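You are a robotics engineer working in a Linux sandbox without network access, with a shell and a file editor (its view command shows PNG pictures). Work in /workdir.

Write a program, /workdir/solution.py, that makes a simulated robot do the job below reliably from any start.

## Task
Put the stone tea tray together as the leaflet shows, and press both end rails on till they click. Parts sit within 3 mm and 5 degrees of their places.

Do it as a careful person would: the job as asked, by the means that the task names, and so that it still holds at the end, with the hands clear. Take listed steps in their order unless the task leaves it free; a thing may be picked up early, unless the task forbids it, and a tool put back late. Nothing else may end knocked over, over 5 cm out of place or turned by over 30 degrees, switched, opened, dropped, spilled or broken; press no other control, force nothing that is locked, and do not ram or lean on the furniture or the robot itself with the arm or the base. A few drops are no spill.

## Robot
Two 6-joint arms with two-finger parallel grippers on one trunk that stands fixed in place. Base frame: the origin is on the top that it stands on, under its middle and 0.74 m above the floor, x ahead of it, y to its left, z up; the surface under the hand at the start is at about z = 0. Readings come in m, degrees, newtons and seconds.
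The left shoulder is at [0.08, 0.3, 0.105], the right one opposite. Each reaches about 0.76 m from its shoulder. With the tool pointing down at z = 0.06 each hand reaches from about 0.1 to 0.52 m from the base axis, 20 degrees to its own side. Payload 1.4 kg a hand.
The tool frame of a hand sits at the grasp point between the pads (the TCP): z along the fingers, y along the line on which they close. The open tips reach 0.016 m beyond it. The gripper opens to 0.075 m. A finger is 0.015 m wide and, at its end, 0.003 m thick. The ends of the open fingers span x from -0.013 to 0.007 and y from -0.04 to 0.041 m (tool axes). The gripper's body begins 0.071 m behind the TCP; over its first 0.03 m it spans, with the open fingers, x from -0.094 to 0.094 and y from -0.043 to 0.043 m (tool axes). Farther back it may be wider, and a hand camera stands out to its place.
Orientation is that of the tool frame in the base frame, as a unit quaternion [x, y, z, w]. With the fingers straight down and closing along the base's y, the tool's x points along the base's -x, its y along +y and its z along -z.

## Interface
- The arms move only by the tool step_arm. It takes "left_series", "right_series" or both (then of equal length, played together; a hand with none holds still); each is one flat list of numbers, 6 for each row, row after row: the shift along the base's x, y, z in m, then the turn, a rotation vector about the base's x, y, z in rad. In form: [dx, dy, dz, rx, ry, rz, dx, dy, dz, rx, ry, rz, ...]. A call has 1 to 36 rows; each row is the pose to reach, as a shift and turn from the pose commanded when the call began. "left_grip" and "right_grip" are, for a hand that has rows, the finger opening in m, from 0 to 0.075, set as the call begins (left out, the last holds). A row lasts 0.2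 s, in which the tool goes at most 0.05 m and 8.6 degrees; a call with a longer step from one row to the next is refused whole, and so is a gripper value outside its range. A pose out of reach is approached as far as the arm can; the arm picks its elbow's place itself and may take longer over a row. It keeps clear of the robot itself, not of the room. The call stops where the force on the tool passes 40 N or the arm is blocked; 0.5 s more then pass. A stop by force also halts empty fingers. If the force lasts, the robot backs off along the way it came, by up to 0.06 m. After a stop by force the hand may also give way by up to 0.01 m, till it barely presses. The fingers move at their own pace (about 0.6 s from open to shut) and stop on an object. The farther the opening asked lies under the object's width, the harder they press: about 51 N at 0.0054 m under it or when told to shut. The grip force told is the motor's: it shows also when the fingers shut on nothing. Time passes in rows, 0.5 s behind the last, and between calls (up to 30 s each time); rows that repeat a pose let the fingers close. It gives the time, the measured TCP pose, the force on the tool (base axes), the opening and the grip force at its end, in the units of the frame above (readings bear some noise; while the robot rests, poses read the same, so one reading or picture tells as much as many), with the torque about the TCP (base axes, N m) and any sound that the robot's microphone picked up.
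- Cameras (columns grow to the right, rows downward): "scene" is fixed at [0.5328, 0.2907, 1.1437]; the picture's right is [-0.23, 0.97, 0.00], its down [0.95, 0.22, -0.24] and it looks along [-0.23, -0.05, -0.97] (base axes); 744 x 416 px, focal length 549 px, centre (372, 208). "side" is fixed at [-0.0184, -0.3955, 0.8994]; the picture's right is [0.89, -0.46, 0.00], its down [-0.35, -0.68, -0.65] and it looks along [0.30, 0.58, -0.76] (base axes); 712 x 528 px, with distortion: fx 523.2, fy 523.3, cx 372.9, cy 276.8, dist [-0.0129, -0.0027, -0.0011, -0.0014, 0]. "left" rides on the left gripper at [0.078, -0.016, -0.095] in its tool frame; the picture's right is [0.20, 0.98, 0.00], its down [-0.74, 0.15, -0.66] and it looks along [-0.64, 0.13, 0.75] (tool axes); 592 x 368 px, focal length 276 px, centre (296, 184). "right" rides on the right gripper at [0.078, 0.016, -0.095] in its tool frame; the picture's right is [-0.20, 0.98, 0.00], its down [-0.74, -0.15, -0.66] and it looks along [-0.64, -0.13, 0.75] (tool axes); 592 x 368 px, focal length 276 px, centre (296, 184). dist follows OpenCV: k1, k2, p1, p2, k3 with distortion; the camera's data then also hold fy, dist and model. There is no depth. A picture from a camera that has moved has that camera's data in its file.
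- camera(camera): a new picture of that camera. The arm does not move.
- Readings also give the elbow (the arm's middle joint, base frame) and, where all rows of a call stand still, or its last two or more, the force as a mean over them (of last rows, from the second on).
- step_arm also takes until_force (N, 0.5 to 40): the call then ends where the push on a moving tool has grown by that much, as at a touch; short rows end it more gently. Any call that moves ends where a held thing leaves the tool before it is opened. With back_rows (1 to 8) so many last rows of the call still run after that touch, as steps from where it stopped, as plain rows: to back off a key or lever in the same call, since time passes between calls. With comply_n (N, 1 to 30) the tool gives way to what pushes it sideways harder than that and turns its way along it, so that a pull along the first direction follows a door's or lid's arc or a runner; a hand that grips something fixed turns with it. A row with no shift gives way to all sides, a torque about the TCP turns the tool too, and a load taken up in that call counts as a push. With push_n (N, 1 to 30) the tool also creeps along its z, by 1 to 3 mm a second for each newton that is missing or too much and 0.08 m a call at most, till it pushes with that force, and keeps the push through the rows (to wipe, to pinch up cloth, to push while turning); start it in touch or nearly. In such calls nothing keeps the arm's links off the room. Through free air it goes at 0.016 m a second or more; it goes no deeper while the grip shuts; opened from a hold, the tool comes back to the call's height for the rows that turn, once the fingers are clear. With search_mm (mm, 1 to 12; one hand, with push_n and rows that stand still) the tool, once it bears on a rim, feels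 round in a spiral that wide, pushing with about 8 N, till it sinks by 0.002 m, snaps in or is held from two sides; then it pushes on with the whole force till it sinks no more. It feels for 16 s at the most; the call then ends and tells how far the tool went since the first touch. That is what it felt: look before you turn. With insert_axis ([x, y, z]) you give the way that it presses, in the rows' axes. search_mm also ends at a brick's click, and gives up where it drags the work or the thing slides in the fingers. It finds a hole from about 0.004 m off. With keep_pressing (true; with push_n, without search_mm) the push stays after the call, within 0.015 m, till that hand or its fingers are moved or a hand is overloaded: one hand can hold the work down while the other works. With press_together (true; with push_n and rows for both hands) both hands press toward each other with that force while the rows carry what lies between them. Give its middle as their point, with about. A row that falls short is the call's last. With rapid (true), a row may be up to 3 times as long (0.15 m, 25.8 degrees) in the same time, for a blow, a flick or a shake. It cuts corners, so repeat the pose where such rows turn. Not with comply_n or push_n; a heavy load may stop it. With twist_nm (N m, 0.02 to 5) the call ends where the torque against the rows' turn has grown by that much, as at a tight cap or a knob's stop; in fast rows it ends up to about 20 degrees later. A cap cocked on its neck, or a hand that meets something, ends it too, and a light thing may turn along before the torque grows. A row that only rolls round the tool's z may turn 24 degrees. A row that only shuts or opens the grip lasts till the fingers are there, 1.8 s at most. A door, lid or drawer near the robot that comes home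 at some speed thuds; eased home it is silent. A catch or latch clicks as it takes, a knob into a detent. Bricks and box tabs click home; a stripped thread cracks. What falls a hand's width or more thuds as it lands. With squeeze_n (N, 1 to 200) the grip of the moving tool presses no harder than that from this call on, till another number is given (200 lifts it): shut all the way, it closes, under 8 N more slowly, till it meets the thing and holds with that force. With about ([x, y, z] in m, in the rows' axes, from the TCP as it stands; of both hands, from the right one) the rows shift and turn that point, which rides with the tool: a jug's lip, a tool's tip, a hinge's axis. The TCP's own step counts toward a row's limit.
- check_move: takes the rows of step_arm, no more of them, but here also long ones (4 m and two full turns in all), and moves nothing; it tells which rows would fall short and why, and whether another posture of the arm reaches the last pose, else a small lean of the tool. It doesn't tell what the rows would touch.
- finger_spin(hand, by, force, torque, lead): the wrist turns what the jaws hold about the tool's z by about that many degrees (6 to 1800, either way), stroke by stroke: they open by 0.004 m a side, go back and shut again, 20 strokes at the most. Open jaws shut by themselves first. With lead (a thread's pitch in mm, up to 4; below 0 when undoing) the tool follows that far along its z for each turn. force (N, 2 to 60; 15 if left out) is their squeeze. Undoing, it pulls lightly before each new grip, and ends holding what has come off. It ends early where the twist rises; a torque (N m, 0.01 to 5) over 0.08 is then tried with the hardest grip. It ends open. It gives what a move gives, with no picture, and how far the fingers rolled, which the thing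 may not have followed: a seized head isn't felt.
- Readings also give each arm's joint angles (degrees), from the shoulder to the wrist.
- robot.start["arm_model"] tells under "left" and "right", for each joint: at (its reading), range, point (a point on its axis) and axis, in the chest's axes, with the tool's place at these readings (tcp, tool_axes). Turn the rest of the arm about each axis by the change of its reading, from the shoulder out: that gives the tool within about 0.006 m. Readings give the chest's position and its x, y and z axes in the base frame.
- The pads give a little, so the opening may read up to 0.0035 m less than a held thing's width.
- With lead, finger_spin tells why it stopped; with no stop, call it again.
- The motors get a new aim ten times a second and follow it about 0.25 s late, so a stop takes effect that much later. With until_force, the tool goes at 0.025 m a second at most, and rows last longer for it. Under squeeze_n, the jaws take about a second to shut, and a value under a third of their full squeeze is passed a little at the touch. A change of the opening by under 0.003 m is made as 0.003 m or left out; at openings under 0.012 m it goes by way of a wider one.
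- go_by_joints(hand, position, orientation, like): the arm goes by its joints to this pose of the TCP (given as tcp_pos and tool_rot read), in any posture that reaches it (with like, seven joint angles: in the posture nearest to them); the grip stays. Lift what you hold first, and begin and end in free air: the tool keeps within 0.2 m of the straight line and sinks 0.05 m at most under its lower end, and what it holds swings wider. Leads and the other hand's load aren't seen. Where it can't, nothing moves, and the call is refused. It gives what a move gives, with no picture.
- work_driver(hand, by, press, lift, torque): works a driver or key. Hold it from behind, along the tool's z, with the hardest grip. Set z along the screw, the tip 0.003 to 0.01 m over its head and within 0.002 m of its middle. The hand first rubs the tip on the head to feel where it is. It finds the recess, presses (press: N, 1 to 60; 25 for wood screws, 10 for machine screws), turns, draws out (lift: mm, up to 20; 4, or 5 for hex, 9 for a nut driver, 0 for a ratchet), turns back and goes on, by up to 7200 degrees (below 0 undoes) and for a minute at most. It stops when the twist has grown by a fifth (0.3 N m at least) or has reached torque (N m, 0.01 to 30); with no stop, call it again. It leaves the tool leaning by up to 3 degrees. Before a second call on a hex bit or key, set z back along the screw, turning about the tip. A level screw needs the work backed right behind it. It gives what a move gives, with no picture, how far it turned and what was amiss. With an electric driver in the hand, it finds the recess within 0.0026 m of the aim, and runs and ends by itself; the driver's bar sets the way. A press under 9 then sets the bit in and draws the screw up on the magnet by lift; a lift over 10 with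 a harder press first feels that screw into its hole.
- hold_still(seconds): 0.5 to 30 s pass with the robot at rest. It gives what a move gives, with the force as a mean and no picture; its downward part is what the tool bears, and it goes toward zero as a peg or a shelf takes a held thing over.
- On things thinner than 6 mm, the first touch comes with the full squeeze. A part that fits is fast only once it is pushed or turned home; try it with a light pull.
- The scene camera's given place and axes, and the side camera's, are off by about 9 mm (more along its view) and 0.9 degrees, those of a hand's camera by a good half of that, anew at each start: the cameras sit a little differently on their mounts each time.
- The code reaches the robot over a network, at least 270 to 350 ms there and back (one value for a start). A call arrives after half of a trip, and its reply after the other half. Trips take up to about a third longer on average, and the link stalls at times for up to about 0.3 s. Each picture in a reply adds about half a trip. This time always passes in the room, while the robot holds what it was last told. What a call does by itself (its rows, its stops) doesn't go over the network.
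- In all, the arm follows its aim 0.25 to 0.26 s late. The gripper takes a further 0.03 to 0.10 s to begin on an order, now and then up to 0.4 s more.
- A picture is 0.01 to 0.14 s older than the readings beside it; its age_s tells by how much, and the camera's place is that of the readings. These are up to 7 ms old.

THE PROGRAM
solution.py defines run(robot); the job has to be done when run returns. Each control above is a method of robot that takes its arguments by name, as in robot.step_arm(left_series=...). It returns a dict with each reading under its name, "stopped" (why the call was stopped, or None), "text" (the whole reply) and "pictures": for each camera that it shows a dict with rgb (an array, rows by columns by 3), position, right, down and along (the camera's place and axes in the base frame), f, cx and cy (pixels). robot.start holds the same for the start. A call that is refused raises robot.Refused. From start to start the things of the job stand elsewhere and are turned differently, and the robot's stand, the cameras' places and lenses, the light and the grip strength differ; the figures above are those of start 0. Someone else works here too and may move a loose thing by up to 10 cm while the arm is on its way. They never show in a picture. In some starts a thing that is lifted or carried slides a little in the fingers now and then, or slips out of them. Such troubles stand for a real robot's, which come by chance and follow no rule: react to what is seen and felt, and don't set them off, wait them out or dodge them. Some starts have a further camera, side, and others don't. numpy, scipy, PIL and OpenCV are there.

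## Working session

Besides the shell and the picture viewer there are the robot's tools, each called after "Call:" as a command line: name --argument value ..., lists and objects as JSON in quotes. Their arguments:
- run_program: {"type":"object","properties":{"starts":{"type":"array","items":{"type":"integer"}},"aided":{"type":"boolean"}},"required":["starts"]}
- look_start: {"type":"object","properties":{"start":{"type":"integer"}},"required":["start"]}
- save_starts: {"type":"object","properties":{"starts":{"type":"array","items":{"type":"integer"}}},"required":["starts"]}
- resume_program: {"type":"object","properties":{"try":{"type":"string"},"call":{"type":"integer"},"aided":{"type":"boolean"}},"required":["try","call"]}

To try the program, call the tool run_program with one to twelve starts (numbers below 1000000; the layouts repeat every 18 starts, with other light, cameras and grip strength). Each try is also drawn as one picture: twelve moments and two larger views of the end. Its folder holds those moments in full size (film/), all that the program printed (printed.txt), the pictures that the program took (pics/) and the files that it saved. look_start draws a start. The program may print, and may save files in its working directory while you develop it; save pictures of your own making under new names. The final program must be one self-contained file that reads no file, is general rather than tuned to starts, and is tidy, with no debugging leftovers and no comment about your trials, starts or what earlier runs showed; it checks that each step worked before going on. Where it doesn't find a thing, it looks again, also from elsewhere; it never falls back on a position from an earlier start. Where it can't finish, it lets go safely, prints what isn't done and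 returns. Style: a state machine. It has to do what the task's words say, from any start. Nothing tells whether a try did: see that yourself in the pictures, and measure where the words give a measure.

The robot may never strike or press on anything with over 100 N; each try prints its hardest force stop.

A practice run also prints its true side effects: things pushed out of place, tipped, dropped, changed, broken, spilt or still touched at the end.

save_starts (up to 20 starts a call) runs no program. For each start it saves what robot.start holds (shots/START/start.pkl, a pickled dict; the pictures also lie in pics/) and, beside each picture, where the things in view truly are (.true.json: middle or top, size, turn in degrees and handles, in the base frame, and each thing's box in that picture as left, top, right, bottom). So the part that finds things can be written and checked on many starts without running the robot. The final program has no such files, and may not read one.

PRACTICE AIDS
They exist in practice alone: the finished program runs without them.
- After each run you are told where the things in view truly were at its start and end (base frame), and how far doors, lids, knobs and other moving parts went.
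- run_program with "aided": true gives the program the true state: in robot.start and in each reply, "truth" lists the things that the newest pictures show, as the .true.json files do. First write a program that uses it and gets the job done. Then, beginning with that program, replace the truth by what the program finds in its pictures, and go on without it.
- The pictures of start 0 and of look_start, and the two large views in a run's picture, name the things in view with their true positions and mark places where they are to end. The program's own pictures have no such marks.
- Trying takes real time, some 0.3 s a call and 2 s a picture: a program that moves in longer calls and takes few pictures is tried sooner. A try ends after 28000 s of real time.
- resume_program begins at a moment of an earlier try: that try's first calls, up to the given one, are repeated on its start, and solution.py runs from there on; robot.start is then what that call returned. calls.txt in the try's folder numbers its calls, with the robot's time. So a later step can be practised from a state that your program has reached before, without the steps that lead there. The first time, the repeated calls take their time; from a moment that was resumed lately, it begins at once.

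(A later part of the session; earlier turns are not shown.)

```bash
cd /workdir && cat src/e_arm.py src/f_plan.py
```

```text
# ---------------------------------------------------------------- moving an arm

class Setback(Exception):
    """A step did not work; the message tells what was seen or felt."""


class Arm:
    """Moves one arm along paths of joint angles, and takes its hand camera's pictures."""
    FRICTION = np.array([0.22, 0.6, 0.4, 0.2, 0.38, 0.2])
    SAG = np.array([0, 0.12, 0, 0, 0, 0])
    WIDE_OPEN = 0.075

    def __init__(self, robot, estimate, hand):
        self.robot, self.hand, self.base = robot, hand, arm_base(hand)
        self.reply = robot.start
        self.tool = Tool(estimate, hand, self.joints())
        self.camera = Frame(estimate, camera_mount(hand), spread(3, 3, 6, 0.35, 0.35, 0.35), self.tool)
        self.aim, self.aim_known = self.tool.q, False

    @property
    def gap(self):
        return self.reply[self.hand + "_finger_gap"]

    def joints(self):
        """The joint readings, with their rounding evened out by the reading of the TCP."""
        side, read = SIDE[self.hand], self.reply[self.hand + "_joint angles"]
        q = np.array([-side * read[0], read[1], read[3], read[4], side * (read[5] - 90), side * read[6]], float)
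        frames = links(self.base, q)
        J = np.cross(frames[range(6), :3, JOINT_AXES], frames[6, :3, 3] - frames[:6, :3, 3]).T * DEG
        miss = self.reply[self.hand + "_tcp_pos"] - frames[6, :3, 3]
        return q + np.linalg.solve(J.T @ J + np.eye(6) / 600 ** 2, J.T @ miss)

    def note(self, reply, path, yielding=False):
        """Takes in a reply, and works out from the commanded path where the backlash lies."""
        q, slack = self.tool.q, self.tool.slack
        self.reply = reply
        for aim in path:
            dragged = np.clip(q, aim + self.SAG - self.FRICTION, aim + self.SAG + self.FRICTION)
            q, slack = dragged, np.clip(slack + (dragged - q) / 0.14, -1, 1)
        reached = self.joints()
        self.tool.moved_to(reached, slack if np.abs(path[-1] - path[0]).max() > 3 else None)
        self.aim = path[-1]
        if reply["stopped"] or yielding or any("out of reach" in key for key in reply):
            self.aim, self.aim_known = reached, False

    def play(self, path, **options):
        """Commands one row for each set of joint angles; gives the reason of a stop, if any."""
        for first in range(0, len(path), 30):
            part, start = path[first:first + 30], links(self.base, self.aim)[6]
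            poses = [links(self.base, q)[6] for q in part]
            rows = [np.concatenate([T[:3, 3] - start[:3, 3], log(T @ inverse(start))[3:]]) for T in poses]
            reply = self.robot.step_arm(**{self.hand + "_series": np.ravel(rows).tolist()}, **options)
            self.note(reply, [self.aim, *part], "push_n" in options)
            if reply["stopped"]:
                return reply["stopped"]
        return None

    def follow(self, path, **options):
        stopped = self.play(path, **options)
        if stopped:
            raise Setback(f"the {self.hand} arm was stopped: {stopped}")

    def drag(self, start, goal):
        """The extra command that overcomes the friction of the joints that have to move."""
        return np.sign(goal - start) * self.FRICTION * (np.abs(goal - start) > 0.08)

    def landing(self, goal, drag):
        return [goal - self.SAG + share * drag for share in (1, 1, 0.5, 0)]

    def glide(self, goal, step=6 * MM, **options):
        """A short, exact move."""
        start = self.tool.q
        drag = self.drag(start, goal)
        goal = np.where(drag == 0, start, goal - self.tool.errors[2] * (np.sign(drag) - self.tool.slack))
        count = 1 + int(stride(self.base, start, goal, step))
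        path = [start + (goal - start) * (k + 1) / count - self.SAG + drag for k in range(count)]
        self.follow(path + self.landing(goal, drag), **options)

    def travel(self, corners, **options):
        """A long move through free air, by way of the given joint angles."""
        fine = densify([self.aim + self.SAG, *corners], 2.0)
        way = np.cumsum([0] + [stride(self.base, a, b, 0.03) + 1e-6 for a, b in zip(fine, fine[1:])])
        count = int(way[-1]) + 4
        speed = np.minimum(np.minimum(np.arange(count) + 1, count - np.arange(count)), 3)
        marks = np.cumsum(speed) / speed.sum() * way[-1]
        path = np.column_stack([np.interp(marks, way, column) for column in fine.T]) - self.SAG
        self.follow([*path, *self.landing(fine[-1], self.drag(fine[max(-4, -len(fine))], fine[-1]))], **options)
        if not self.aim_known:
            self.fix_aim()

    def fix_aim(self):
        """Sets the commanded pose outright, since rows only count from it."""
        T = links(self.base, self.aim)[6]
        try:
            reply = self.robot.go_by_joints(hand=self.hand, position=T[:3, 3].tolist(),
                                            orientation=Rotation.from_matrix(T[:3, :3]).as_quat().tolist())
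        except self.robot.Refused:
            return
        self.aim_known = True
        self.note(reply, [self.aim])

    def relax(self):
        """Takes away what the arm presses with."""
        self.follow([(self.aim + self.tool.q - self.SAG) / 2, self.tool.q - self.SAG])

    def opening(self, gap):
        return {self.hand + "_grip": float(min(gap, self.WIDE_OPEN))}

    def grip(self, gap):
        self.play([self.aim], **self.opening(gap))

    def look(self):
        return View(self.robot.camera(camera=self.hand)["pictures"][self.hand], self.camera)

    def hide_fingers(self, view):
        to_camera = inverse(self.camera.local)
        view.hide(apply(to_camera, PALM * MM), 3)
        for solid, side in itertools.product(FINGER_SOLIDS, SIGNS):
            view.hide(apply(to_camera, (solid * MM + (0, self.gap / 2, 0)) * (1, side, 1)), 3)
        return view

    def hide_from(self, view):
        """Masks this arm in the picture of a fixed camera."""
        to_camera, cube = inverse(view.camera.world), np.array(list(itertools.product(SIGNS, repeat=3)))
        joints = [self.base[:3, 3] * (1, 1, 0), *self.tool.frames[1:5, :3, 3]]
        for a, b, radius in zip(joints, joints[1:], (0.03, 0.035, 0.045, 0.04)):
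            view.hide(apply(to_camera, np.vstack([a + radius * cube, b + radius * cube])), 2)
        for box in (((-0.09, 0.015), (-0.065, 0.065), (-0.17, 0.016)), ((0, 0.11), (-0.035, 0.035), (-0.13, -0.08))):
            view.hide(apply(to_camera @ self.tool.world, list(itertools.product(*box))), 2)


def stride(base, start, goal, step):
    """How many rows of this length a move between two sets of joint angles takes."""
    change = log(inverse(links(base, start)[6]) @ links(base, goal)[6])
    return max(np.linalg.norm(change[:3]), np.linalg.norm(change[3:]) * 0.31, np.abs(goal - start).max() * 0.004) / step


def densify(corners, step):
    path = [corners[0]]
    for a, b in zip(corners, corners[1:]):
        path += list(np.linspace(a, b, 2 + int(np.abs(b - a).max() / step))[1:])


# ---------------------------------------------------------------- planning

Plan = namedtuple("Plan", "cost arm hold pick target")
LEAFLET_LEAN = 36
FIXTURES = np.array([[(-1, -1, -1), (1, 1, -0.002)], [(0, 0, 0), (0, 0, 1.2)],
                     [(0.06, 0.3, 0), (0.06, 0.3, 0.11)], [(0.06, -0.3, 0), (0.06, -0.3, 0.11)]])
FIXTURE_RADII = (0, 0.04, 0.054, 0.054)
GRIPPER_BODY = np.array([*itertools.product((-90, -55, -20, 15), (-45, 0, 45), (-66, -100)),
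                         *itertools.product((-80, -10), (-35, 35), (-140, -180)),
                         *itertools.product((70, 106), (-36, 0, 36), (-89, -125))]) * MM
FINGER_SKIN = np.array([(x, y, z) for z, y, back in ((16, 3.1, -8), (6, 4.3, -13), (-12, 7.5, -29), (-56, 27, -70))
                        for x in np.linspace(back, 6, 4)]) * MM
LINK_RADIUS = 0.045
CRUISE = 0.12
ROOM = 2.5
EASY = 4.0
PEG = 11 * MM


def skin(shape):
    """Points along the edges of a shape's outer box."""
    counts = np.ceil((shape.high - shape.low) / 0.02).astype(int) + 1
    points = np.array(list(itertools.product(*map(np.linspace, shape.low, shape.high, counts))))
    return points[((points == shape.low) | (points == shape.high)).sum(1) >= 2]


def hand_points(gap):
    fingers = FINGER_SKIN + (0, gap / 2, 0)
    return np.vstack([fingers, fingers * (1, -1, 1), GRIPPER_BODY])


def hold_pose(kind, end, lean):
    """The tool in the frame of a part that it holds; its camera is over the nearer end."""
    height = kind.grip.depth + 7 * MM * abs(np.sin(lean * DEG))
    return turn("z", end) @ shift(-kind.grip.offset, 0, height) @ turn("y", -lean) @ DOWN @ shift(z=-16 * MM)


def rolled(kind, roll):
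    """Tips the hand over a part's long axis; the closing fingers then set the part straight."""
    rise = (kind.grip.width / 2 + 8 * MM) * abs(np.sin(roll * DEG))
    return shift(z=kind.grip.depth + rise) @ turn("x", roll) @ shift(z=-kind.grip.depth)


def reach(arm, T):
    q = arm.tool.readings_for(T)
    return q if joint_room(q) > ROOM else None


def raised(arm, T, height, radius=1.0):
    """Joint angles above a tool pose, drawn in to a radius and leaning as much as they must."""
    outward = T[:2, 3] - arm.base[:2, 3]
    bearing = turn("z", np.arctan2(outward[1], outward[0]) / DEG)
    centre = arm.base[:2, 3] + outward * np.clip(radius / np.linalg.norm(outward), 0, 1)
    for lean in range(0, 46, 3):
        tilt = bearing @ turn("y", -lean) @ bearing.T
        q = arm.tool.readings_for(shift(*centre, max(height, T[2, 3])) @ tilt @ pose(rotation=T[:3, :3]))
        if q is not None and q[3] < JOINT_MAX[3] - ROOM and q[3] > JOINT_MIN[3] + ROOM:
            return q.clip(JOINT_MIN + ROOM, JOINT_MAX - ROOM)
    return None


class Planner:
    """Finds grasps, viewpoints and routes among obstacles, each a pose and its boxes."""

    def __init__(self, obstacles):
        obstacles = [(np.eye(4), FIXTURES), *obstacles]
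        self.into = np.array([inverse(T) for T, boxes in obstacles for _ in boxes])
        self.boxes = np.concatenate([boxes for _, boxes in obstacles])
        self.radii = np.pad(FIXTURE_RADII, (0, len(self.boxes) - len(FIXTURES)))[:, None]

    def distance(self, points, first=0):
        local = points @ self.into[first:, :3, :3].transpose(0, 2, 1) + self.into[first:, None, :3, 3]
        outside = np.maximum(self.boxes[first:, :1] - local, local - self.boxes[first:, 1:]).clip(0)
        return (np.sqrt(np.square(outside).sum(-1)) - self.radii[first:]).min(0)

    def clearance(self, arm, path, points):
        """Least distance of the forearm and of points that ride with the tool from all obstacles."""
        frames = np.array([links(arm.tool.base.local, q + arm.tool.errors[0]) for q in path])
        carried = points @ frames[:, 6, :3, :3].transpose(0, 2, 1) + frames[:, None, 6, :3, 3]
        forearm = np.linspace(frames[:, 2, :3, 3], frames[:, 3, :3, 3], 5)
        return min(self.distance(carried.reshape(-1, 3)).min(), self.distance(forearm.reshape(-1, 3)).min() - LINK_RADIUS)

    def route(self, arm, goal, load):
        """Corners of a clear way to the goal: straight if it is near, else over the top."""
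        points, start = np.vstack([hand_points(arm.gap), *load]), arm.tool.q
        here, there = arm.tool.world, arm.tool.at(goal)
        options = [[start, goal]] if stride(arm.base, start, goal, 0.15) < 1 else []
        for height, radius in ((CRUISE, 1), (CRUISE + 0.02, 0.36), (0.17, 0.3), (0.2, 0.24), (0.25, 0.3)):
            options.append([raised(arm, here, CRUISE), raised(arm, here, height, radius),
                            raised(arm, there, height, radius), raised(arm, there, CRUISE)])
        best, widest = None, 3 * MM
        for corners in options:
            if all(q is not None for q in corners):
                margin = self.clearance(arm, densify(corners, 4), points)
                if margin > max(3 * MM, min(0.022, self.clearance(arm, [corners[0], corners[-1]], points) - 2 * MM)):
                    return [*corners, goal]
                if margin > widest:
                    best, widest = [*corners, goal], margin
        if best is None:
            raise Setback(f"the {arm.hand} arm has no clear way")
        return best

    def strain(self, arm, T, gap, rise):
        """What it costs to work at a tool pose and to rise from it; infinite if it can't be done."""
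        q, above = reach(arm, T), reach(arm, shift(z=rise) @ T)
        if q is None or above is None or raised(arm, T, CRUISE) is None:
            return np.inf
        tips = self.distance(apply(T, hand_points(gap)[:2 * len(FINGER_SKIN)]), 1).min()
        body = self.clearance(arm, [q], GRIPPER_BODY)
        if tips < 0.5 * MM or body < 6 * MM:
            return np.inf
        return (max(0, 1 - tips / (5 * MM)) + 3 * max(0, 1 - body / 0.02)
                + max(0, 1 - min(joint_room(q), joint_room(above)) / 8) + (q[5] / 150) ** 2)

    def picks(self, arm, kind, source):
        """The ways to take a part where it lies, as (cost, hold, tool pose in the part's frame)."""
        for end, lean in itertools.product((0, 180), (0, 8, -10, 16, -20, 24, -30, 32)):
            hold = hold_pose(kind, end, lean)
            for roll in (0, 6, -6, 12, -12):
                pick = rolled(kind, roll) @ hold
                cost = self.strain(arm, source @ pick, kind.grip.width + 12 * MM, 0.025)
                if cost < np.inf:
                    yield cost + (lean / (10 if lean > 0 else 16)) ** 2 + abs(roll) / 3, hold, pick
                    break

    def transfer(self, arm, kind, picks, target, rise, care=0):
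        """The cheapest of some picks that also sets the part down at a target, either way round;
        `care` weighs how much a leaning hand hinders that."""
        best = Plan(np.inf, arm, None, None, None)
        for cost, hold, pick in sorted(picks, key=lambda entry: entry[0]):
            for turned in (target, target @ turn("z", 180)):
                if cost < best.cost:
                    total = cost + care * 66 * (1 + hold[2, 2]) + self.strain(arm, turned @ hold, kind.grip.width, rise)
                    best = Plan(total, arm, hold, pick, turned) if total < best.cost else best
        return best

    def relay(self, arms, kind, source, taker, seat):
        """A move to a free spot on the table, from which another arm or a better grasp does the rest."""
        outline, best = skin(kind.shape), Plan(np.inf, None, None, None, None)
        grid = itertools.product(np.arange(0.14, 0.53, 0.025), np.arange(-0.55, 0.56, 0.025), range(0, 180, 15))
        spots = np.array([shift(x, y, min(kind.rest, PEG)) @ turn("z", angle) for x, y, angle in grid])
        for arm in arms:
            picks = sorted(self.picks(arm, kind, source), key=lambda entry: entry[0])[:6]
            far = np.array([np.linalg.norm(spots[:, :2, 3] - a.base[:2, 3], axis=1) for a in (arm, taker)])
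            order, tries = np.argsort(np.abs(far - 0.3).max(0)), 60
            for spot in spots[order]:
                if not picks or not tries or best.cost < picks[0][0] + 1:
                    break
                if self.distance(apply(spot, outline), 1).min() > 0.02:
                    tries -= 1
                    first = self.transfer(arm, kind, picks, spot, 0.03)
                    if first.cost < best.cost:
                        rest = self.transfer(taker, kind, self.picks(taker, kind, spot), seat, kind.grip.entry).cost
                        if rest < EASY and first.cost + rest < best.cost:
                            best = first._replace(cost=first.cost + rest)
        return best

    def viewpoints(self, arm, shape, T, margin):
        """Joint angles from which the hand camera shows a shape, as (worth, angles), best first."""
        points, found = apply(T, skin(shape)), []
        top = apply(T, (0, 0, shape.high[2]))
        for yaw, back, height, lean in itertools.product(range(0, 360, 30), (0, 0.04, 0.08, 0.15, 0.24, 0.33),
                                                        (0.08, 0.12), (-15, 0, 15)):
            tool = pose(top) @ turn("z", heading(T) + yaw) @ shift(-back, 0, height) @ turn("y", -lean) @ DOWN
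            q = solve_joints(arm.tool.base.local, tool)
            if joint_room(q) > 8:
                seen = apply(inverse(tool @ arm.camera.local), points)
                slope = seen[:, :2] / seen[:, 2:].clip(1e-3)
                inside = (np.abs(slope[:, 0]) < 1) & (np.abs(slope[:, 1]) < 0.62)
                sharpness = (tool @ arm.camera.local)[2, 3] - top[2]
                worth = inside.mean() ** 2 * (sharpness / np.square(seen).sum(1)).mean() ** 0.5
                found.append((worth, q - arm.tool.errors[0]))
        found = sorted(found, key=lambda entry: -entry[0])[:80]
        return [(worth, q) for worth, q in found
                if worth > 0.3 and self.clearance(arm, [q], hand_points(Arm.WIDE_OPEN)) > margin]
```

```bash
cd /workdir && cat src/g_job.py; cat dev/dbg.py; cat dev/build.sh; cat dev/show
```

```text
# ---------------------------------------------------------------- the job

Place = namedtuple("Place", "kind seat")
FREE = np.inf
STILL = spread()
PARKED = np.array([100, -15.7, 96.3, 84.4, 0, 0])


def parked(arm, swing=100):
    return np.array([swing * SIDE[arm.hand], *PARKED[1:]])


def merit(match):
    if match is None:
        return 0.0
    return match.quality if match.ends is None else 0.75 * match.quality + 0.25 * match.ends


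def ends_of(shape):
    return np.array([(shape.low[0], 0, 0), (shape.high[0], 0, 0)])


class Senses:
    """What is known of the table, and how pictures add to it."""

    def __init__(self, robot):
        self.robot, self.filter = robot, Filter()
        self.arms = [Arm(robot, self.filter, hand) for hand in SIDE]
        self.overhead = Frame(self.filter, picture_pose(robot.start["pictures"]["scene"]), spread(7, 7, 12, 0.9, 0.9, 0.9))
        self.tray, self.part = (Frame(self.filter, np.eye(4), STILL) for _ in range(2))
        self.kind = self.leaflet = None
        self.tray_known = False
        self.loose, self.seated = [], []

    @property
    def holder(self):
        return next((arm for arm in self.arms if self.part.parent is arm.tool), None)

    def tray_things(self):
        return [(self.tray.world, TRAY)] + [(self.tray.world @ seat, kind) for kind, seat in self.seated]

    def planner(self, with_part=False):
        things = [(thing.pose, thing.kind) for thing in self.loose] + self.tray_things()
        things += [(self.leaflet.pose @ turn("y", LEAFLET_LEAN), LEAFLET)] if self.leaflet else []
        things += [(self.part.world, self.kind)] if with_part and self.kind else []
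        return Planner([(T, kind.shape.boxes) for T, kind in things])

    def adopt(self, frame, sighting):
        """Sets a frame to a sighting, tied to the camera that made it."""
        rest = spread(z=2, roll=3, pitch=0.7) if sighting.kind is RAIL else spread(z=0.5, roll=0.15, pitch=0.15)
        if sighting.camera is None:
            frame.reset(sighting.pose, rest + spread(4, 4, yaw=2))
            return
        frame.reset(sighting.pose, rest + spread(150, 150, yaw=20))
        x, y, z = (inverse(frame.world) @ sighting.camera.world)[:3, 3]
        rows = np.array([[1, 0, -x / z, 0, 0, 0], [0, 1, -y / z, 0, 0, 0], [0, 0, 0, 0, 0, 1]])
        self.filter.update(rows / [[5 * MM], [3.5 * MM], [1.5 * DEG]] @ frame.against(sighting.camera), np.zeros(3))

    def measure(self, view, frame, shape, doubts, blockers=(), on_table=True, enough=0.55):
        """Matches a shape in a view. Each doubt is a way in which the thing may have moved, and
        is believed only where it explains the picture clearly better than those before it."""
        J, to_camera = frame.against(view.camera), inverse(view.camera.world)
        blockers = [(to_camera @ T, kind.shape.boxes) for T, kind in blockers]
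        best = believed = None
        for doubt in doubts:
            if merit(best) < 0.9:
                cov = J @ self.filter.cov @ J.T + np.diag(doubt ** 2)
                match = Matcher(view, shape, to_camera @ frame.world, cov, blockers, on_table).run()
                if merit(match) > merit(best) + 0.08:
                    best, believed = match, doubt
        if merit(best) < enough:
            return None
        frame.loosen(believed)
        self.filter.update(best.rows @ J, best.residual)
        return best

    def look(self, arm):
        """A picture from the hand; open fingers in it tell how the camera sits on the gripper."""
        view = arm.look()
        if arm.gap > 0.07:
            J = adjoint(inverse(arm.tool.world)) @ (arm.tool.jacobian() - arm.camera.jacobian())
            match = Matcher(view, finger_shape(arm.gap), inverse(arm.camera.local), J @ self.filter.cov @ J.T).run()
            if match and match.quality > 0.45 and self.filter.surprise(match.rows @ J / 2, match.residual / 2) < 16:
                self.filter.update(match.rows @ J / 2, match.residual / 2)
        return arm.hide_fingers(view)

    def see_tray(self, view, doubts=(STILL, spread(4, 4, yaw=1.5), spread(35, 35, yaw=8))):
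        blockers = self.tray_things()[1:] + ([(self.part.world, self.kind)] if self.kind else [])
        blockers += [(self.leaflet.pose @ turn("y", LEAFLET_LEAN), LEAFLET)] if self.leaflet else []
        return self.measure(view, self.tray, TRAY.shape, doubts, blockers, enough=0.5)

    def see_part(self, view, doubts, enough=0.55):
        on_table = self.part.parent is None
        return self.measure(view, self.part, self.kind.shape, doubts, self.tray_things(), on_table, enough)

    def look_from_above(self):
        view = View(self.robot.camera(camera="scene")["pictures"]["scene"], self.overhead)
        for arm in self.arms:
            arm.hide_from(view)
        return view

    def survey(self):
        """Finds all that lies about in a picture of the scene camera."""
        view = self.look_from_above()
        if not (self.tray_known and self.see_tray(view)):
            self.tray_known = False
            for sighting in Overview([view]).find([TRAY], 0.3, {TRAY: 1}):
                self.adopt(self.tray, sighting)
                self.tray_known = self.see_tray(view, [STILL]) is not None
        if not self.tray_known:
            raise Setback("the tray is not in sight")
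        overview = Overview([view])
        self.leaflet = overview.find_leaflet() or self.leaflet
        overview.claim(self.tray.world, TRAY.shape.low, TRAY.shape.high, 3 * MM)
        counts = {kind: len(kind.seats) - sum(place.kind is kind for place in self.seated) for kind in LEAFLET_STEPS}
        counts[BLOCK] = 2
        self.loose = []
        for kinds, limit in (([PAN], 0.5), ([BEARER, PALE_SLAT], 0.45), ([RAIL, DARK_SLAT], 0.35), ([BLOCK], 0.7)):
            self.loose += overview.find([kind for kind in kinds if counts[kind]], limit, counts)


class Assembly(Senses):
    """The state machine. Each state is a method that does one step, checks it and returns the
    next state; a `Setback` in any of them leads to `recover`."""
    PATIENCE = 7

    def __init__(self, robot):
        super().__init__(robot)
        self.todo = [Place(kind, seat) for kind in LEAFLET_STEPS for seat in kind.seats]
        self.calibrated, self.plan, self.relayed, self.setbacks = [], None, False, 0

    def run(self):
        state = self.take_stock
        while state:
            try:
                state = state()
            except (Setback, self.robot.Refused) as trouble:
                print(f"{state.__name__}: {trouble}")
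                self.setbacks += 1
                state = self.recover if self.setbacks < self.PATIENCE else self.give_up

    # ---- moves that the states share

    def go(self, arm, goal, **options):
        if goal is None:
            raise Setback(f"the {arm.hand} arm can't reach there")
        load = [apply(self.part.local, skin(self.kind.shape))] if self.holder is arm else []
        arm.travel(self.planner(with_part=not load).route(arm, goal, load), **options)

    def glide(self, arm, T, **options):
        goal = arm.tool.readings_for(T)
        if joint_room(goal) < 0.5:
            raise Setback(f"the {arm.hand} arm can't reach there")
        arm.glide(goal, **options)

    def rise(self, arm, height):
        arm.glide(raised(arm, arm.tool.world, arm.tool.world[2, 3] + height))

    def park(self, arm, swing=100):
        if np.abs(arm.tool.q - parked(arm, swing)).max() > 3:
            drawn_in = np.array([arm.tool.q[0], *PARKED[1:]])
            arm.travel([raised(arm, arm.tool.world, CRUISE), drawn_in, parked(arm, swing)])

    def view_of(self, arm, shape, T, near, skip=0):
        """Goes where the hand camera shows a shape well, not far from the given joint angles."""
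        views = self.planner(with_part=True).viewpoints(arm, shape, T, 0.025)
        views.sort(key=lambda view: -view[0] / (1 + np.abs(view[1] - near).max() / 150))
        if len(views) <= skip:
            raise Setback(f"the {arm.hand} hand has no place to look from")
        self.go(arm, views[skip][1], **arm.opening(Arm.WIDE_OPEN))
        return self.look(arm)

    def check_grip(self, arm):
        if abs(arm.gap - self.kind.grip.width + 1 * MM) > 2.5 * MM:
            raise Setback(f"the fingers read {arm.gap / MM:.0f} mm, so they don't hold the {self.kind.name}")

    def height_left(self):
        """How far the held part still is above its seat, at the fingers."""
        return self.plan.arm.tool.world[2, 3] - (self.tray.world @ self.plan.target @ inverse(self.part.local))[2, 3]

    def let_go(self, arm, parent):
        arm.relax()
        self.part.attach(parent)
        arm.grip(self.kind.grip.width + 8 * MM)
        self.rise(arm, 0.03)

    # ---- the states

    def take_stock(self):
        for arm in self.arms:
            self.park(arm, (100, 140, 60)[self.setbacks // 2 % 3])
        self.kind = None
        self.survey()
        return self.choose

    def calibrate(self):
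        """Learns an arm's errors from views of the tray."""
        arm, used, seen = self.plan.arm, [], 0
        towards = self.tray.world[:2, 3] - arm.base[:2, 3]
        goal = solve_joints(arm.base, arm.base @ turn("z", np.arctan2(towards[1], towards[0]) / DEG) @ shift(0.22, 0, 0.06) @ DOWN)
        while seen < 7 and len(used) < 12:
            self.go(arm, goal, **arm.opening(Arm.WIDE_OPEN))
            used.append(goal)
            seen += self.see_tray(self.look(arm), [STILL]) is not None
            views = self.planner().viewpoints(arm, TRAY.shape, self.tray.world, 0.035 if seen else 0.06)
            novelty = [worth * np.linalg.norm((np.array(used) - q) * (1, 1, 1, 2, 2, 0.5), axis=1).min() for worth, q in views]
            goal = views[np.argmax(novelty)][1] if views else goal + (8, 0, 0, 0, 0, 0)
        if seen < 3:
            raise Setback(f"the {arm.hand} hand's camera doesn't find the tray")
        self.calibrated.append(arm)
        return self.choose

    def choose(self):
        """Plans the leaflet's next step with the part that is easiest for it."""
        self.kind = None
        if not self.todo:
            return self.finish
        kind, seat = self.todo[0]
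        fitter = min(self.arms, key=lambda arm: np.linalg.norm((self.tray.world - arm.base)[:2, 3]))
        if fitter not in self.calibrated:
            self.plan = Plan(0, fitter, None, None, None)
            return self.calibrate
        things = [thing for thing in self.loose if thing.kind is kind]
        if not things:
            raise Setback(f"no {kind.name} is in sight")
        thing = min(things, key=lambda thing: np.linalg.norm((thing.pose - fitter.base)[:2, 3]) - 0.5 * min(thing.score, 0.6))
        self.loose.remove(thing)
        self.kind = kind
        self.adopt(self.part, thing)
        self.make_plan(fitter)
        if self.plan.arm not in self.calibrated:
            self.loose.append(thing)
            self.kind = None
            self.park(fitter)
            return self.calibrate
        return self.approach

    def make_plan(self, fitter):
        kind, seat = self.todo[0]
        planner, source = self.planner(), self.part.world
        plans = [planner.transfer(arm, kind, planner.picks(arm, kind, source), self.tray.world @ seat, kind.grip.entry + 0.01, 1)
                 for arm in self.arms]
        plan = min(plans, key=lambda plan: plan.cost + 8 * (plan.arm is not fitter))
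        self.relayed = False
        if plan.cost + 8 * (plan.arm is not fitter) > (1e3 if kind is RAIL else 6):
            relay = planner.relay(self.arms, kind, source, fitter, self.tray.world @ seat)
            if relay.cost + 5 < plan.cost + 8 * (plan.arm is not fitter):
                plan, self.relayed = relay, True
        if plan.cost == np.inf:
            raise Setback(f"neither hand can bring the {kind.name} to the tray")
        self.plan = plan if self.relayed else plan._replace(target=inverse(self.tray.world) @ plan.target)

    def approach(self):
        """Looks at the part from close by, and sets the open fingers round it."""
        arm, grip = self.plan.arm, self.kind.grip
        for other in self.arms:
            if other is not arm:
                self.park(other)
        near = arm.tool.readings_for(self.part.world @ self.plan.pick)
        view = self.view_of(arm, self.kind.shape, self.part.world, near)
        if not self.see_part(view, (STILL, spread(12, 6, yaw=4))):
            raise Setback(f"the {self.kind.name} is not where it was seen")
        above = shift(z=self.kind.shape.high[2] - grip.depth + 0.012)
        self.go(arm, arm.tool.readings_for(above @ self.part.world @ self.plan.pick), **arm.opening(grip.width + 12 * MM))
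        for lift in (above, np.eye(4)):
            for _ in range(3):
                if not self.see_part(self.look(arm), (STILL, spread(8, 3, yaw=2)), 0.45):
                    raise Setback(f"the {self.kind.name} is not under the hand")
                miss = log(inverse(lift @ self.part.world @ self.plan.pick) @ arm.tool.world)
                if np.linalg.norm(miss[:3]) < 2.5 * MM:
                    break
                self.glide(arm, lift @ self.part.world @ self.plan.pick)
            if lift is above:
                self.glide(arm, self.part.world @ self.plan.pick)
        return self.grasp

    def grasp(self):
        """Shuts the fingers, which centre the part between them, and lifts it."""
        arm, tipped = self.plan.arm, not np.allclose(self.plan.pick, self.plan.hold)
        self.part.attach(arm.tool)
        arm.grip(0)
        self.check_grip(arm)
        self.part.loosen(spread(0.3, 10, 2 if tipped else 0.3, 20, 0.2, 10))
        for _ in range(2):
            self.part.pin(inverse(self.plan.hold), spread(FREE, 0.3, FREE, 0.5, FREE, 0.25))
        self.rise(arm, 0.025)
        self.check_grip(arm)
        return self.set_aside if self.relayed else self.align

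    def see_held(self, view):
        slides = (spread(0.1, 0, 0.1, 0, 0.1), spread(3, 0, 2, 0, 2), spread(10, 0, 4, 0, 8))
        return self.see_part(view, slides, 0.45)

    def set_aside(self):
        """Lays the part on the free spot from which it is taken again."""
        arm = self.plan.arm
        self.go(arm, arm.tool.readings_for(shift(z=0.03) @ self.plan.target @ inverse(self.part.local)))
        self.check_grip(arm)
        self.see_held(self.look(arm))
        self.glide(arm, shift(z=-3 * MM) @ self.plan.target @ inverse(self.part.local))
        self.let_go(arm, None)
        self.loose.append(Sighting(self.kind, shift(*self.part.world[:2, 3], self.plan.target[2, 3]) @ turn("z", heading(self.part.world))))
        return self.choose

    def entry(self, height):
        return self.tray.world @ shift(z=height) @ self.plan.target

    def align(self):
        """Brings the part over its seat so that lowering the shoulder alone sets it in."""
        arm, ends = self.plan.arm, ends_of(self.kind.shape)
        depth = self.kind.grip.entry - 2 * MM
        self.go(arm, arm.tool.readings_for(self.entry(depth + 0.022) @ inverse(self.part.local)))
        for attempt in range(7):
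            self.check_grip(arm)
            view = self.look(arm)
            self.see_held(view)
            if not (self.see_tray(view) or attempt or self.see_tray(self.look_from_above())):
                raise Setback("the tray is not where it was seen")
            goal = arm.tool.readings_for(self.entry(depth) @ inverse(self.part.local))
            if joint_room(goal) < 0.5:
                raise Setback("the seat is out of reach with this grasp")
            lowered = np.where(np.arange(6) == 1, goal, arm.tool.q)
            miss = apply(arm.tool.at(lowered) @ self.part.local, ends) - apply(self.entry(depth), ends)
            if attempt and np.linalg.norm(miss[:, :2], axis=1).max() < (0.55 + 0.1 * attempt) * MM and np.ptp(miss[:, 2]) < 2 * MM:
                break
            nearest = np.linalg.norm(apply(self.entry(depth), skin(self.kind.shape))[:, :2] - arm.base[:2, 3], axis=1).min()
            goal[1] -= 9 * MM / nearest / DEG
            arm.glide(np.where((np.arange(6) == 1) & (np.abs(goal - arm.tool.q) < 0.4), arm.tool.q, goal))
        arm.glide(lowered, step=3 * MM)
        return self.insert

    def insert(self):
        """Lowers the part into its seat, and feels round for it if it catches."""
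        arm = self.plan.arm
        self.glide(arm, self.entry(-4 * MM) @ inverse(self.part.local), step=4 * MM)
        self.tray.loosen(spread(0.2, 0.2, yaw=0.05))
        home = 6 * MM if self.kind is RAIL else 2 * MM
        if self.height_left() > home:
            arm.relax()
            arm.play([arm.aim], push_n=8, search_mm=5, insert_axis=[0, 0, -1])
        self.check_grip(arm)
        if self.height_left() > home:
            raise Setback(f"the {self.kind.name} stays {self.height_left() / MM:.0f} mm above its seat")
        self.let_go(arm, self.tray)
        return self.press if self.kind is RAIL else self.inspect

    def press(self):
        """Presses a rail down over each of its pegs with shut fingers."""
        arm = self.plan.arm
        arm.grip(0)
        for along in (-0.088, 0.088):
            planner, spot = self.planner(), self.entry(self.kind.shape.high[2]) @ shift(along)
            tools = [spot @ turn("z", yaw) @ turn("y", -lean) @ DOWN @ shift(z=-16 * MM) for lean in (0, 8, 16) for yaw in range(0, 360, 30)]
            T = min(tools, key=lambda T: planner.strain(arm, T, 0, 0.03) + 66 * (1 + T[2, 2]))
            self.go(arm, arm.tool.readings_for(shift(z=0.025) @ T))
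            self.glide(arm, shift(z=2 * MM) @ T)
            arm.play([arm.aim] * 15, push_n=30, insert_axis=[0, 0, -1])
            self.rise(arm, 0.03)
        return self.inspect

    def inspect(self):
        """Looks whether the part sits in its place."""
        arm, ends = self.plan.arm, ends_of(self.kind.shape)
        self.part.reset(self.plan.target, spread(0.6, 0.5, 0.3, 0.5, 0.15, 0.2), self.tray)
        for skip in (0, 7, 20):
            view = self.view_of(arm, self.kind.shape, self.part.world, arm.tool.q, skip)
            if self.see_tray(view) and self.see_part(view, (STILL, spread(3, 2, 6, 3, 3, 1)), 0.45):
                break
        else:
            raise Setback(f"the {self.kind.name} is not seen in its seat")
        miss = np.linalg.norm(apply(self.part.local, ends) - apply(self.plan.target, ends), axis=1).max()
        if miss > 4 * MM:
            raise Setback(f"the {self.kind.name} lies {miss / MM:.0f} mm off its seat")
        self.seated.append(self.todo.pop(0))
        self.setbacks = 0
        return self.choose

    def recover(self):
        arm = self.holder
        if arm:
            if abs(arm.gap - self.kind.grip.width + 1 * MM) < 2.5 * MM:
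                arm.relax()
                self.rise(arm, 0.03)
                return self.set_aside if self.relayed else self.align
            self.part.attach(None)
        return self.take_stock

    def finish(self):
        for arm in self.arms:
            self.park(arm)
        print("The tea tray is put together.")

    def give_up(self):
        print("Not done:", ", ".join(kind.name for kind, _ in self.todo))


def run(robot):
    Assembly(robot).run()


# ======== development logging
import pickle, time, os, traceback
np.set_printoptions(precision=2, suppress=True, linewidth=220)
class Tape:
    def __init__(s, robot, save=True):
        s.r, s.start, s.Refused, s.n, s.t, s.truth = robot, robot.start, robot.Refused, 0, 0, None
        s.f = open('tape.pkl', 'wb') if save else None; s.put(robot.start); s.out = open('log.txt', 'w') if save else sys.stdout
    def put(s, o):
        if s.f:
            o = dict(o)
            if 'pictures' in o: o['pictures'] = {c: dict(p, rgb=cv2.imencode('.png', p['rgb'])[1]) for c, p in o['pictures'].items()}
            pickle.dump(o, s.f); s.f.flush()
    def say(s, *a): s.out.write('%d %.0f ' % (s.n, s.t) + ' '.join(str(x) for x in a) + '\n'); s.out.flush()
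    def __getattr__(s, name):
        def call(**k):
            try: o = getattr(s.r, name)(**k)
            except s.Refused as e:
                s.put({'refused': str(e), 'call': (name, k)}); s.say('REFUSED', name, str(e)[:300]); raise
            s.n += 1; s.t = o.get('time', s.t); s.put(dict(o, call=(name, k))); s.truth = o.get('truth') or s.truth
            odd = [l for l in o['text'].split('\n') if l and not any(l.startswith(p) for p in ('time', 'left_', 'right_', 'chest', 'left joints', 'right joints', 'truth'))]
            if name != 'camera' and (odd or o['stopped']): s.say('   !', name, o['stopped'], ' | '.join(odd)[:400])
            return o
        return call
import sys
U6 = np.array([1e3] * 3 + [1 / DEG] * 3)
def true_pose(t):
    return shift(t['centre'][0], t['centre'][1], t['foot_top_z'][1]) @ turn('z', t['yaw'] + (90 if t['name'] in ('notched bearer', 'end rail') else 0))
class Logged(Assembly):
    STOP = None
    def vs_truth(s, frame, kind):
        c = [true_pose(t) @ shift(z=-kind.shape.high[2]) for t in s.robot.truth or [] if t['name'].split()[-1] == kind.name.split()[-1] and 'leaf' not in t['name'] and kind.name[:4] in t['name']]
        if not c: return ''
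        T = min(c, key=lambda T: np.linalg.norm(T[:3, 3] - frame.world[:3, 3])); e = log(inverse(frame.world) @ T @ (turn('z', 180) if T[:3, 0] @ frame.world[:3, 0] < 0 else np.eye(4)))
        return 'true-est %s' % (e * U6)[[0, 1, 2, 5]].round(1)
    def measure(s, view, frame, shape, doubts, *a, **k):
        before = inverse(view.camera.world) @ frame.world; global LAST; LAST = []
        m = super().measure(view, frame, shape, doubts, *a, **k); kind = TRAY if frame is s.tray else s.kind
        d = log(inverse(before) @ inverse(view.camera.world) @ frame.world) * U6
        s.robot.say('   ', kind.name, 'OK' if m else 'FAIL', ' '.join('q%.2f/%s/%d' % (r.quality, '-' if r.ends is None else '%.1f' % r.ends, r.count) if r else 'none' for _, r in LAST), d.round(1), s.vs_truth(frame, kind))
        s.shown(view, LAST); return m
    def shown(s, view, ms): pass
    def survey(s):
        try: super().survey()
        finally: s.robot.say('   survey', 'leaflet' if s.leaflet else 'NO LEAFLET', *['%s(%d,%d,%d|%d)' % (t.kind.name[:4], *(t.pose[:2, 3] * 1e3), heading(t.pose), t.score * 100) for t in s.loose])
    def make_plan(s, *a):
        super().make_plan(*a); p = s.plan
        s.robot.say('   plan', s.kind.name, p.arm.hand, 'cost %.1f' % p.cost, 'relay' * s.relayed, 'lean %.0f' % (np.arccos(min(1, -p.hold[2, 2])) / DEG), 'roll %.0f' % (np.linalg.norm(log(inverse(p.hold) @ p.pick)[3:]) / DEG), 'at', (s.part.world[:2, 3] * 1e3).round())
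    def height_left(s):
        h = super().height_left(); a = s.plan.arm; s.robot.say('   height %.1f' % (h * 1e3), 'force', a.reply[a.hand + '_force']); return h
def _state(name):
    def f(s):
        s.robot.say(name.upper())
        if s.STOP and s.STOP(s, name): return None
        try: return getattr(Assembly, name)(s)
        except Setback as e: s.robot.say('SETBACK', e); raise
    f.__name__ = name; return f
for _n in 'take_stock calibrate choose approach grasp set_aside align insert press inspect recover finish give_up search review'.split():
    if hasattr(Assembly, _n): setattr(Logged, _n, _state(_n))
LAST = []
_run = Matcher.run
def _logged_run(m): r = _run(m); LAST.append((m, r)); return r
Matcher.run = _logged_run
_glide = Arm.glide
def _logged_glide(a, goal, *x, **k):
    q0, T = a.tool.q, a.tool.at(goal); T0 = a.tool.world
    try: _glide(a, goal, *x, **k)
    finally: a.robot.say('      glide', ((T[:3, 3] - T0[:3, 3]) * 1e3).round(1), 'miss', ((a.tool.world[:3, 3] - T[:3, 3]) * 1e3).round(1), 'dq', (goal - q0).round(1), 'err', a.tool.q - goal)
Arm.glide = _logged_glide
def run(robot):
    tape = Tape(robot)
    try: Logged(tape).run()
    except Exception: tape.say(traceback.format_exc()); raise
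#!/bin/bash
cd /workdir; cat src/[a-z]_*.py > dev/core.py
if [ "$1" = final ]; then cp dev/core.py solution.py; elif [ -n "$1" ]; then cat dev/core.py "$@" > solution.py; fi
#!/bin/bash
awk -v a=$2 -v b=$3 '$1>=a && $1<=b' /workdir/runs/$1/log.txt | cut -c1-${4:-200}
```

```bash
cd /workdir && ls runs | tail -8; grep -n "PRESS" runs/013_*/log.txt; awk '/end rail/{f=1} f' runs/013_start2/log.txt | cut -c1-260 | head -120
```

```text
009_start5
011_start2
011_start5
012_start2
012_start5
013_start11
013_start2
013_start5
runs/013_start2/log.txt:441:388 862 PRESS
354 784    plan end rail left cost 7.3  lean 10 roll 12 at [136. 383.]
354 784 APPROACH
356 791     end rail OK q0.75/0.6/92 q0.75/0.6/92 [-0.7  1.9  0.5 -1.3 -0.2 -2.1] true-est [ 1.6 -6.1  0.4 -0.6]
356 791 SETBACK the left arm has no clear way
356 791 RECOVER
356 791 TAKE_STOCK
358 798     stone tray OK q0.90/0.8/354 q0.90/0.8/354 q0.90/0.8/354 [-0.1 -0.5  0.3  0.  -0.   0. ] true-est [ 1.3 -5.8  1.   0.4]
358 798    survey leaflet end (144,40,84|84)
358 798 CHOOSE
358 798    plan end rail left cost 0.2  lean 0 roll 0 at [144.  40.]
358 798 APPROACH
361 810     end rail OK q0.82/0.9/92 q0.82/0.9/92 [ 3.   0.4  0.5 -1.5  0.7 -0. ] true-est [ 1.  -6.   0.4  0.2]
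363 815     end rail OK q0.79/0.7/99 q0.77/0.7/99 [-1.1 -1.1  1.   0.  -0.7 -0.2] true-est [ 1.8 -5.4 -0.5  0.4]
364 817       glide [ 1.9 -1.5  2.5] miss [-0.1 -0.3 -0.8] dq [ 0.3  0.7 -1.2  1.   0.  -0. ] err [ 0.03  0.01  0.16 -0.17 -0.13  0.04]
365 817     end rail OK q0.79/0.8/99 q0.78/0.7/99 [-0.5 -0.2 -0.1  0.1  0.1  0. ] true-est [ 2.  -5.4 -0.4  0.4]
366 820       glide [  0.4  -0.2 -19.3] miss [-0.2  0.8  0.2] dq [ 0.1  1.6  3.1 -4.6 -0.1 -0.1] err [ 0.04 -0.02  0.03  0.22 -0.04 -0.06]
367 820     end rail OK q0.75/0.7/85 q0.75/0.7/86 [-0.6 -0.4  0.1 -0.1  0.2  0. ] true-est [ 2.2 -5.2 -0.3  0.4]
367 820 GRASP
369 825       glide [-0.  0. 25.] miss [ 0.5 -0.2 -1. ] dq [ 0.  -1.8 -4.1  5.9 -0.  -0. ] err [ 0.04 -0.07  0.25 -0.3   0.08 -0.07]
369 825 ALIGN
371 831     end rail OK q0.90/1.0/43 [-0.1 -0.1  0.1  0.1 -0.1  0. ] true-est [-5.8 -0.1  2.2  0.6]
371 831     stone tray OK q0.94/1.0/91 [ 0.5  0.4 -0.2 -0.  -0.  -0. ] true-est [ 1.1 -6.   1.1  0.4]
372 834       glide [  1.2   1.5 -10.9] miss [-1.8  0.1 -2.1] dq [ 0.2 -1.8  4.4 -5.1  0.  -0. ] err [ 0.05  0.02  0.43 -0.06 -0.05 -0.09]
373 834     end rail OK q0.91/0.9/43 [-0.  -0.  -0.1  0.1 -0.1  0. ] true-est [-5.4 -0.8  4.3  0.3]
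373 834     stone tray OK q0.93/0.9/89 [ 0.  -0.1 -0.3  0.   0.  -0. ] true-est [ 1.2 -6.   1.1  0.4]
374 836       glide [ 1.9 -0.1  1.2] miss [-0.1  0.5 -1.5] dq [-0.1  0.  -0.3 -0.1  0.2  0.1] err [-0.1   0.02  0.32 -0.33  0.14  0.09]
375 836     end rail OK q0.90/0.9/43 q0.83/1.0/43 q0.81/1.0/43 [-0.  -0.  -0.1  0.1 -0.1  0. ] true-est [-5.7 -1.3  5.1  0.2]
375 836     stone tray OK q0.94/1.0/84 [-0.2  0.1 -0.2  0.  -0.  -0. ] true-est [ 1.2 -6.   1.1  0.4]
376 838       glide [ 0.  -0.7  1. ] miss [-0.8  0.5 -0.6] dq [-0.1  0.  -0.2  0.3 -0.1 -0. ] err [ 0.04 -0.05  0.22 -0.03  0.07 -0.15]
377 838     end rail OK q0.91/0.9/43 [-0.  -0.  -0.1  0.1 -0.1  0. ] true-est [-5.4 -1.4  4.8  0.4]
377 838     stone tray OK q0.95/1.0/87 [-0.1 -0.2 -0.  -0.  -0.  -0. ] true-est [ 1.2 -6.1  1.1  0.4]
378 841       glide [ 1.  -0.7  0.5] miss [-0.9  0.6 -0.3] dq [-0.1  0.  -0.1 -0.1 -0.   0.2] err [ 0.21 -0.04  0.15  0.03 -0.11 -0.16]
379 841     end rail OK q0.90/0.9/43 q0.86/0.9/43 q0.83/0.9/43 [-0.  -0.  -0.1  0.1 -0.1  0. ] true-est [-5.6 -0.3  3.8  0.3]
379 841     stone tray OK q0.94/1.0/87 [-0.1 -0.5  0.4 -0.1  0.   0. ] true-est [ 1.2 -6.   1.1  0.4]
380 843       glide [ 1.1 -0.7  0.2] miss [-1.   0.1 -0.7] dq [-0.2  0.  -0.1 -0.2  0.1  0.2] err [-0.    0.03  0.17  0.04  0.   -0.09]
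381 843     end rail OK q0.90/0.9/43 q0.90/0.9/43 q0.87/0.9/43 [ 0.  -0.  -0.1  0.1 -0.1  0. ] true-est [-5.9  0.2  4.7  0.4]
381 843     stone tray OK q0.94/0.9/86 [ 0.5  0.3 -0.1  0.  -0.   0. ] true-est [ 1.2 -6.1  1.1  0.4]
382 846       glide [-0.4 -0.1 -8.4] miss [-0.2  0.   2.2] dq [0.  1.7 0.  0.  0.  0. ] err [-0.03 -0.49  0.11 -0.06  0.08  0.11]
382 846 INSERT
383 849       glide [  0.9   0.3 -14.9] miss [-0.9 -0.2 13.2] dq [ 0.   1.   2.2 -2.9  0.  -0. ] err [ 0.08 -1.29 -1.58  2.22 -0.09  0.02]
383 849    height 9.2 force [1.5, 0.3, 8.8]
385 857    ! step_arm stopped in row 1 (left hand): it sank and bears again, or is held from two sides; the commanded pose is now the measured one the left tool went since the first touch: [0.0005, 0.001, -0.0099] | stopped in row 1 (left hand): it sank and be
385 857    height 0.1 force [0.7, 0.1, -0.5]
388 862       glide [-0. -0. 30.] miss [-0.2  0.  -1.1] dq [-0.  -0.8 -5.9  6.7  0.   0. ] err [-0.01 -0.04  0.29 -0.25  0.03 -0.03]
388 862 PRESS
392 874       glide [  0.2   1.4 -28.4] miss [-0.8  0.3  1.7] dq [ 0.1  0.5  5.5 -5.3  0.2  0.3] err [ 0.1  -0.06 -0.29  0.46  0.02 -0.13]
394 881       glide [-0. -0. 30.] miss [  0.4  -0.2 -28.2] dq [-0.  -0.2 -6.5  6.7  0.   0. ] err [ 0.02  1.27  4.38 -4.57 -0.09 -0.02]
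397 890       glide [  0.1   3.5 -23. ] miss [-0.5 -0.2  0. ] dq [ 0.2  1.   4.1 -4.9  0.7 -0.5] err [-0.05  0.06 -0.03  0.14  0.04 -0.09]
399 897       glide [-0. -0. 30.] miss [  1.9   0.3 -26.6] dq [-0.  -0.9 -6.   6.8  0.   0. ] err [-0.01  1.56  4.45 -5.53 -0.03 -0.12]
399 897 INSPECT
402 901     stone tray OK q0.92/0.8/86 q0.92/0.8/86 q0.92/0.8/86 [ 0.3  0.7 -0.5  0.1 -0.1 -0.1] true-est [ 1.2 -6.   1.1  0.4]
402 901     end rail OK q0.87/0.9/93 q0.86/0.9/94 [-0.6 -0.7  0.2  0.1 -0.  -0. ] true-est [-4.9 -0.3  2.   0.4]
402 901 CHOOSE
402 901 SETBACK no end rail is in sight
402 901 RECOVER
402 901 TAKE_STOCK
404 908     stone tray OK q0.90/0.8/281 q0.90/0.8/281 q0.90/0.8/281 [-0.1 -0.1 -0.1 -0.  -0.   0. ] true-est [ 1.3 -6.   1.1  0.4]
404 908    survey leaflet rail(144,42,85|112)
404 908 CHOOSE
404 908 SETBACK no end rail is in sight
404 908 RECOVER
404 908 TAKE_STOCK
407 917     stone tray OK q0.90/0.8/281 q0.90/0.8/281 q0.90/0.8/281 [-0.  -0.1 -0.1 -0.  -0.   0. ] true-est [ 1.3 -6.1  1.1  0.3]
407 917    survey leaflet end (132,385,87|43) rail(144,42,84|112)
407 917 CHOOSE
407 917    plan end rail left cost 5.8 relay lean 20 roll 6 at [132. 386.]
407 917 APPROACH
410 929     end rail OK q0.80/-/73 q0.80/-/73 [-1.6 -2.7  0.4 -1.3  0.1  0.5] true-est [ 0.3 -5.4  0.5 -0.5]
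410 929 SETBACK the left arm has no clear way
410 929 RECOVER
410 929 TAKE_STOCK
413 940     stone tray OK q0.90/0.8/281 q0.90/0.8/281 q0.90/0.8/281 [-0.  -0.1 -0.1 -0.  -0.   0. ] true-est [ 1.3 -6.1  1.1  0.3]
413 940    survey leaflet end (134,387,89|44) rail(144,40,85|112)
413 940 CHOOSE
413 940    plan end rail left cost 7.5  lean 10 roll 12 at [134. 387.]
413 940 APPROACH
417 953     end rail OK q0.74/0.6/92 q0.74/0.6/92 [-4.  -0.4  0.4 -1.2 -0.1 -1.2] true-est [ 0.9 -5.6  0.5 -0.6]
417 953 SETBACK the left arm has no clear way
417 953 RECOVER
```

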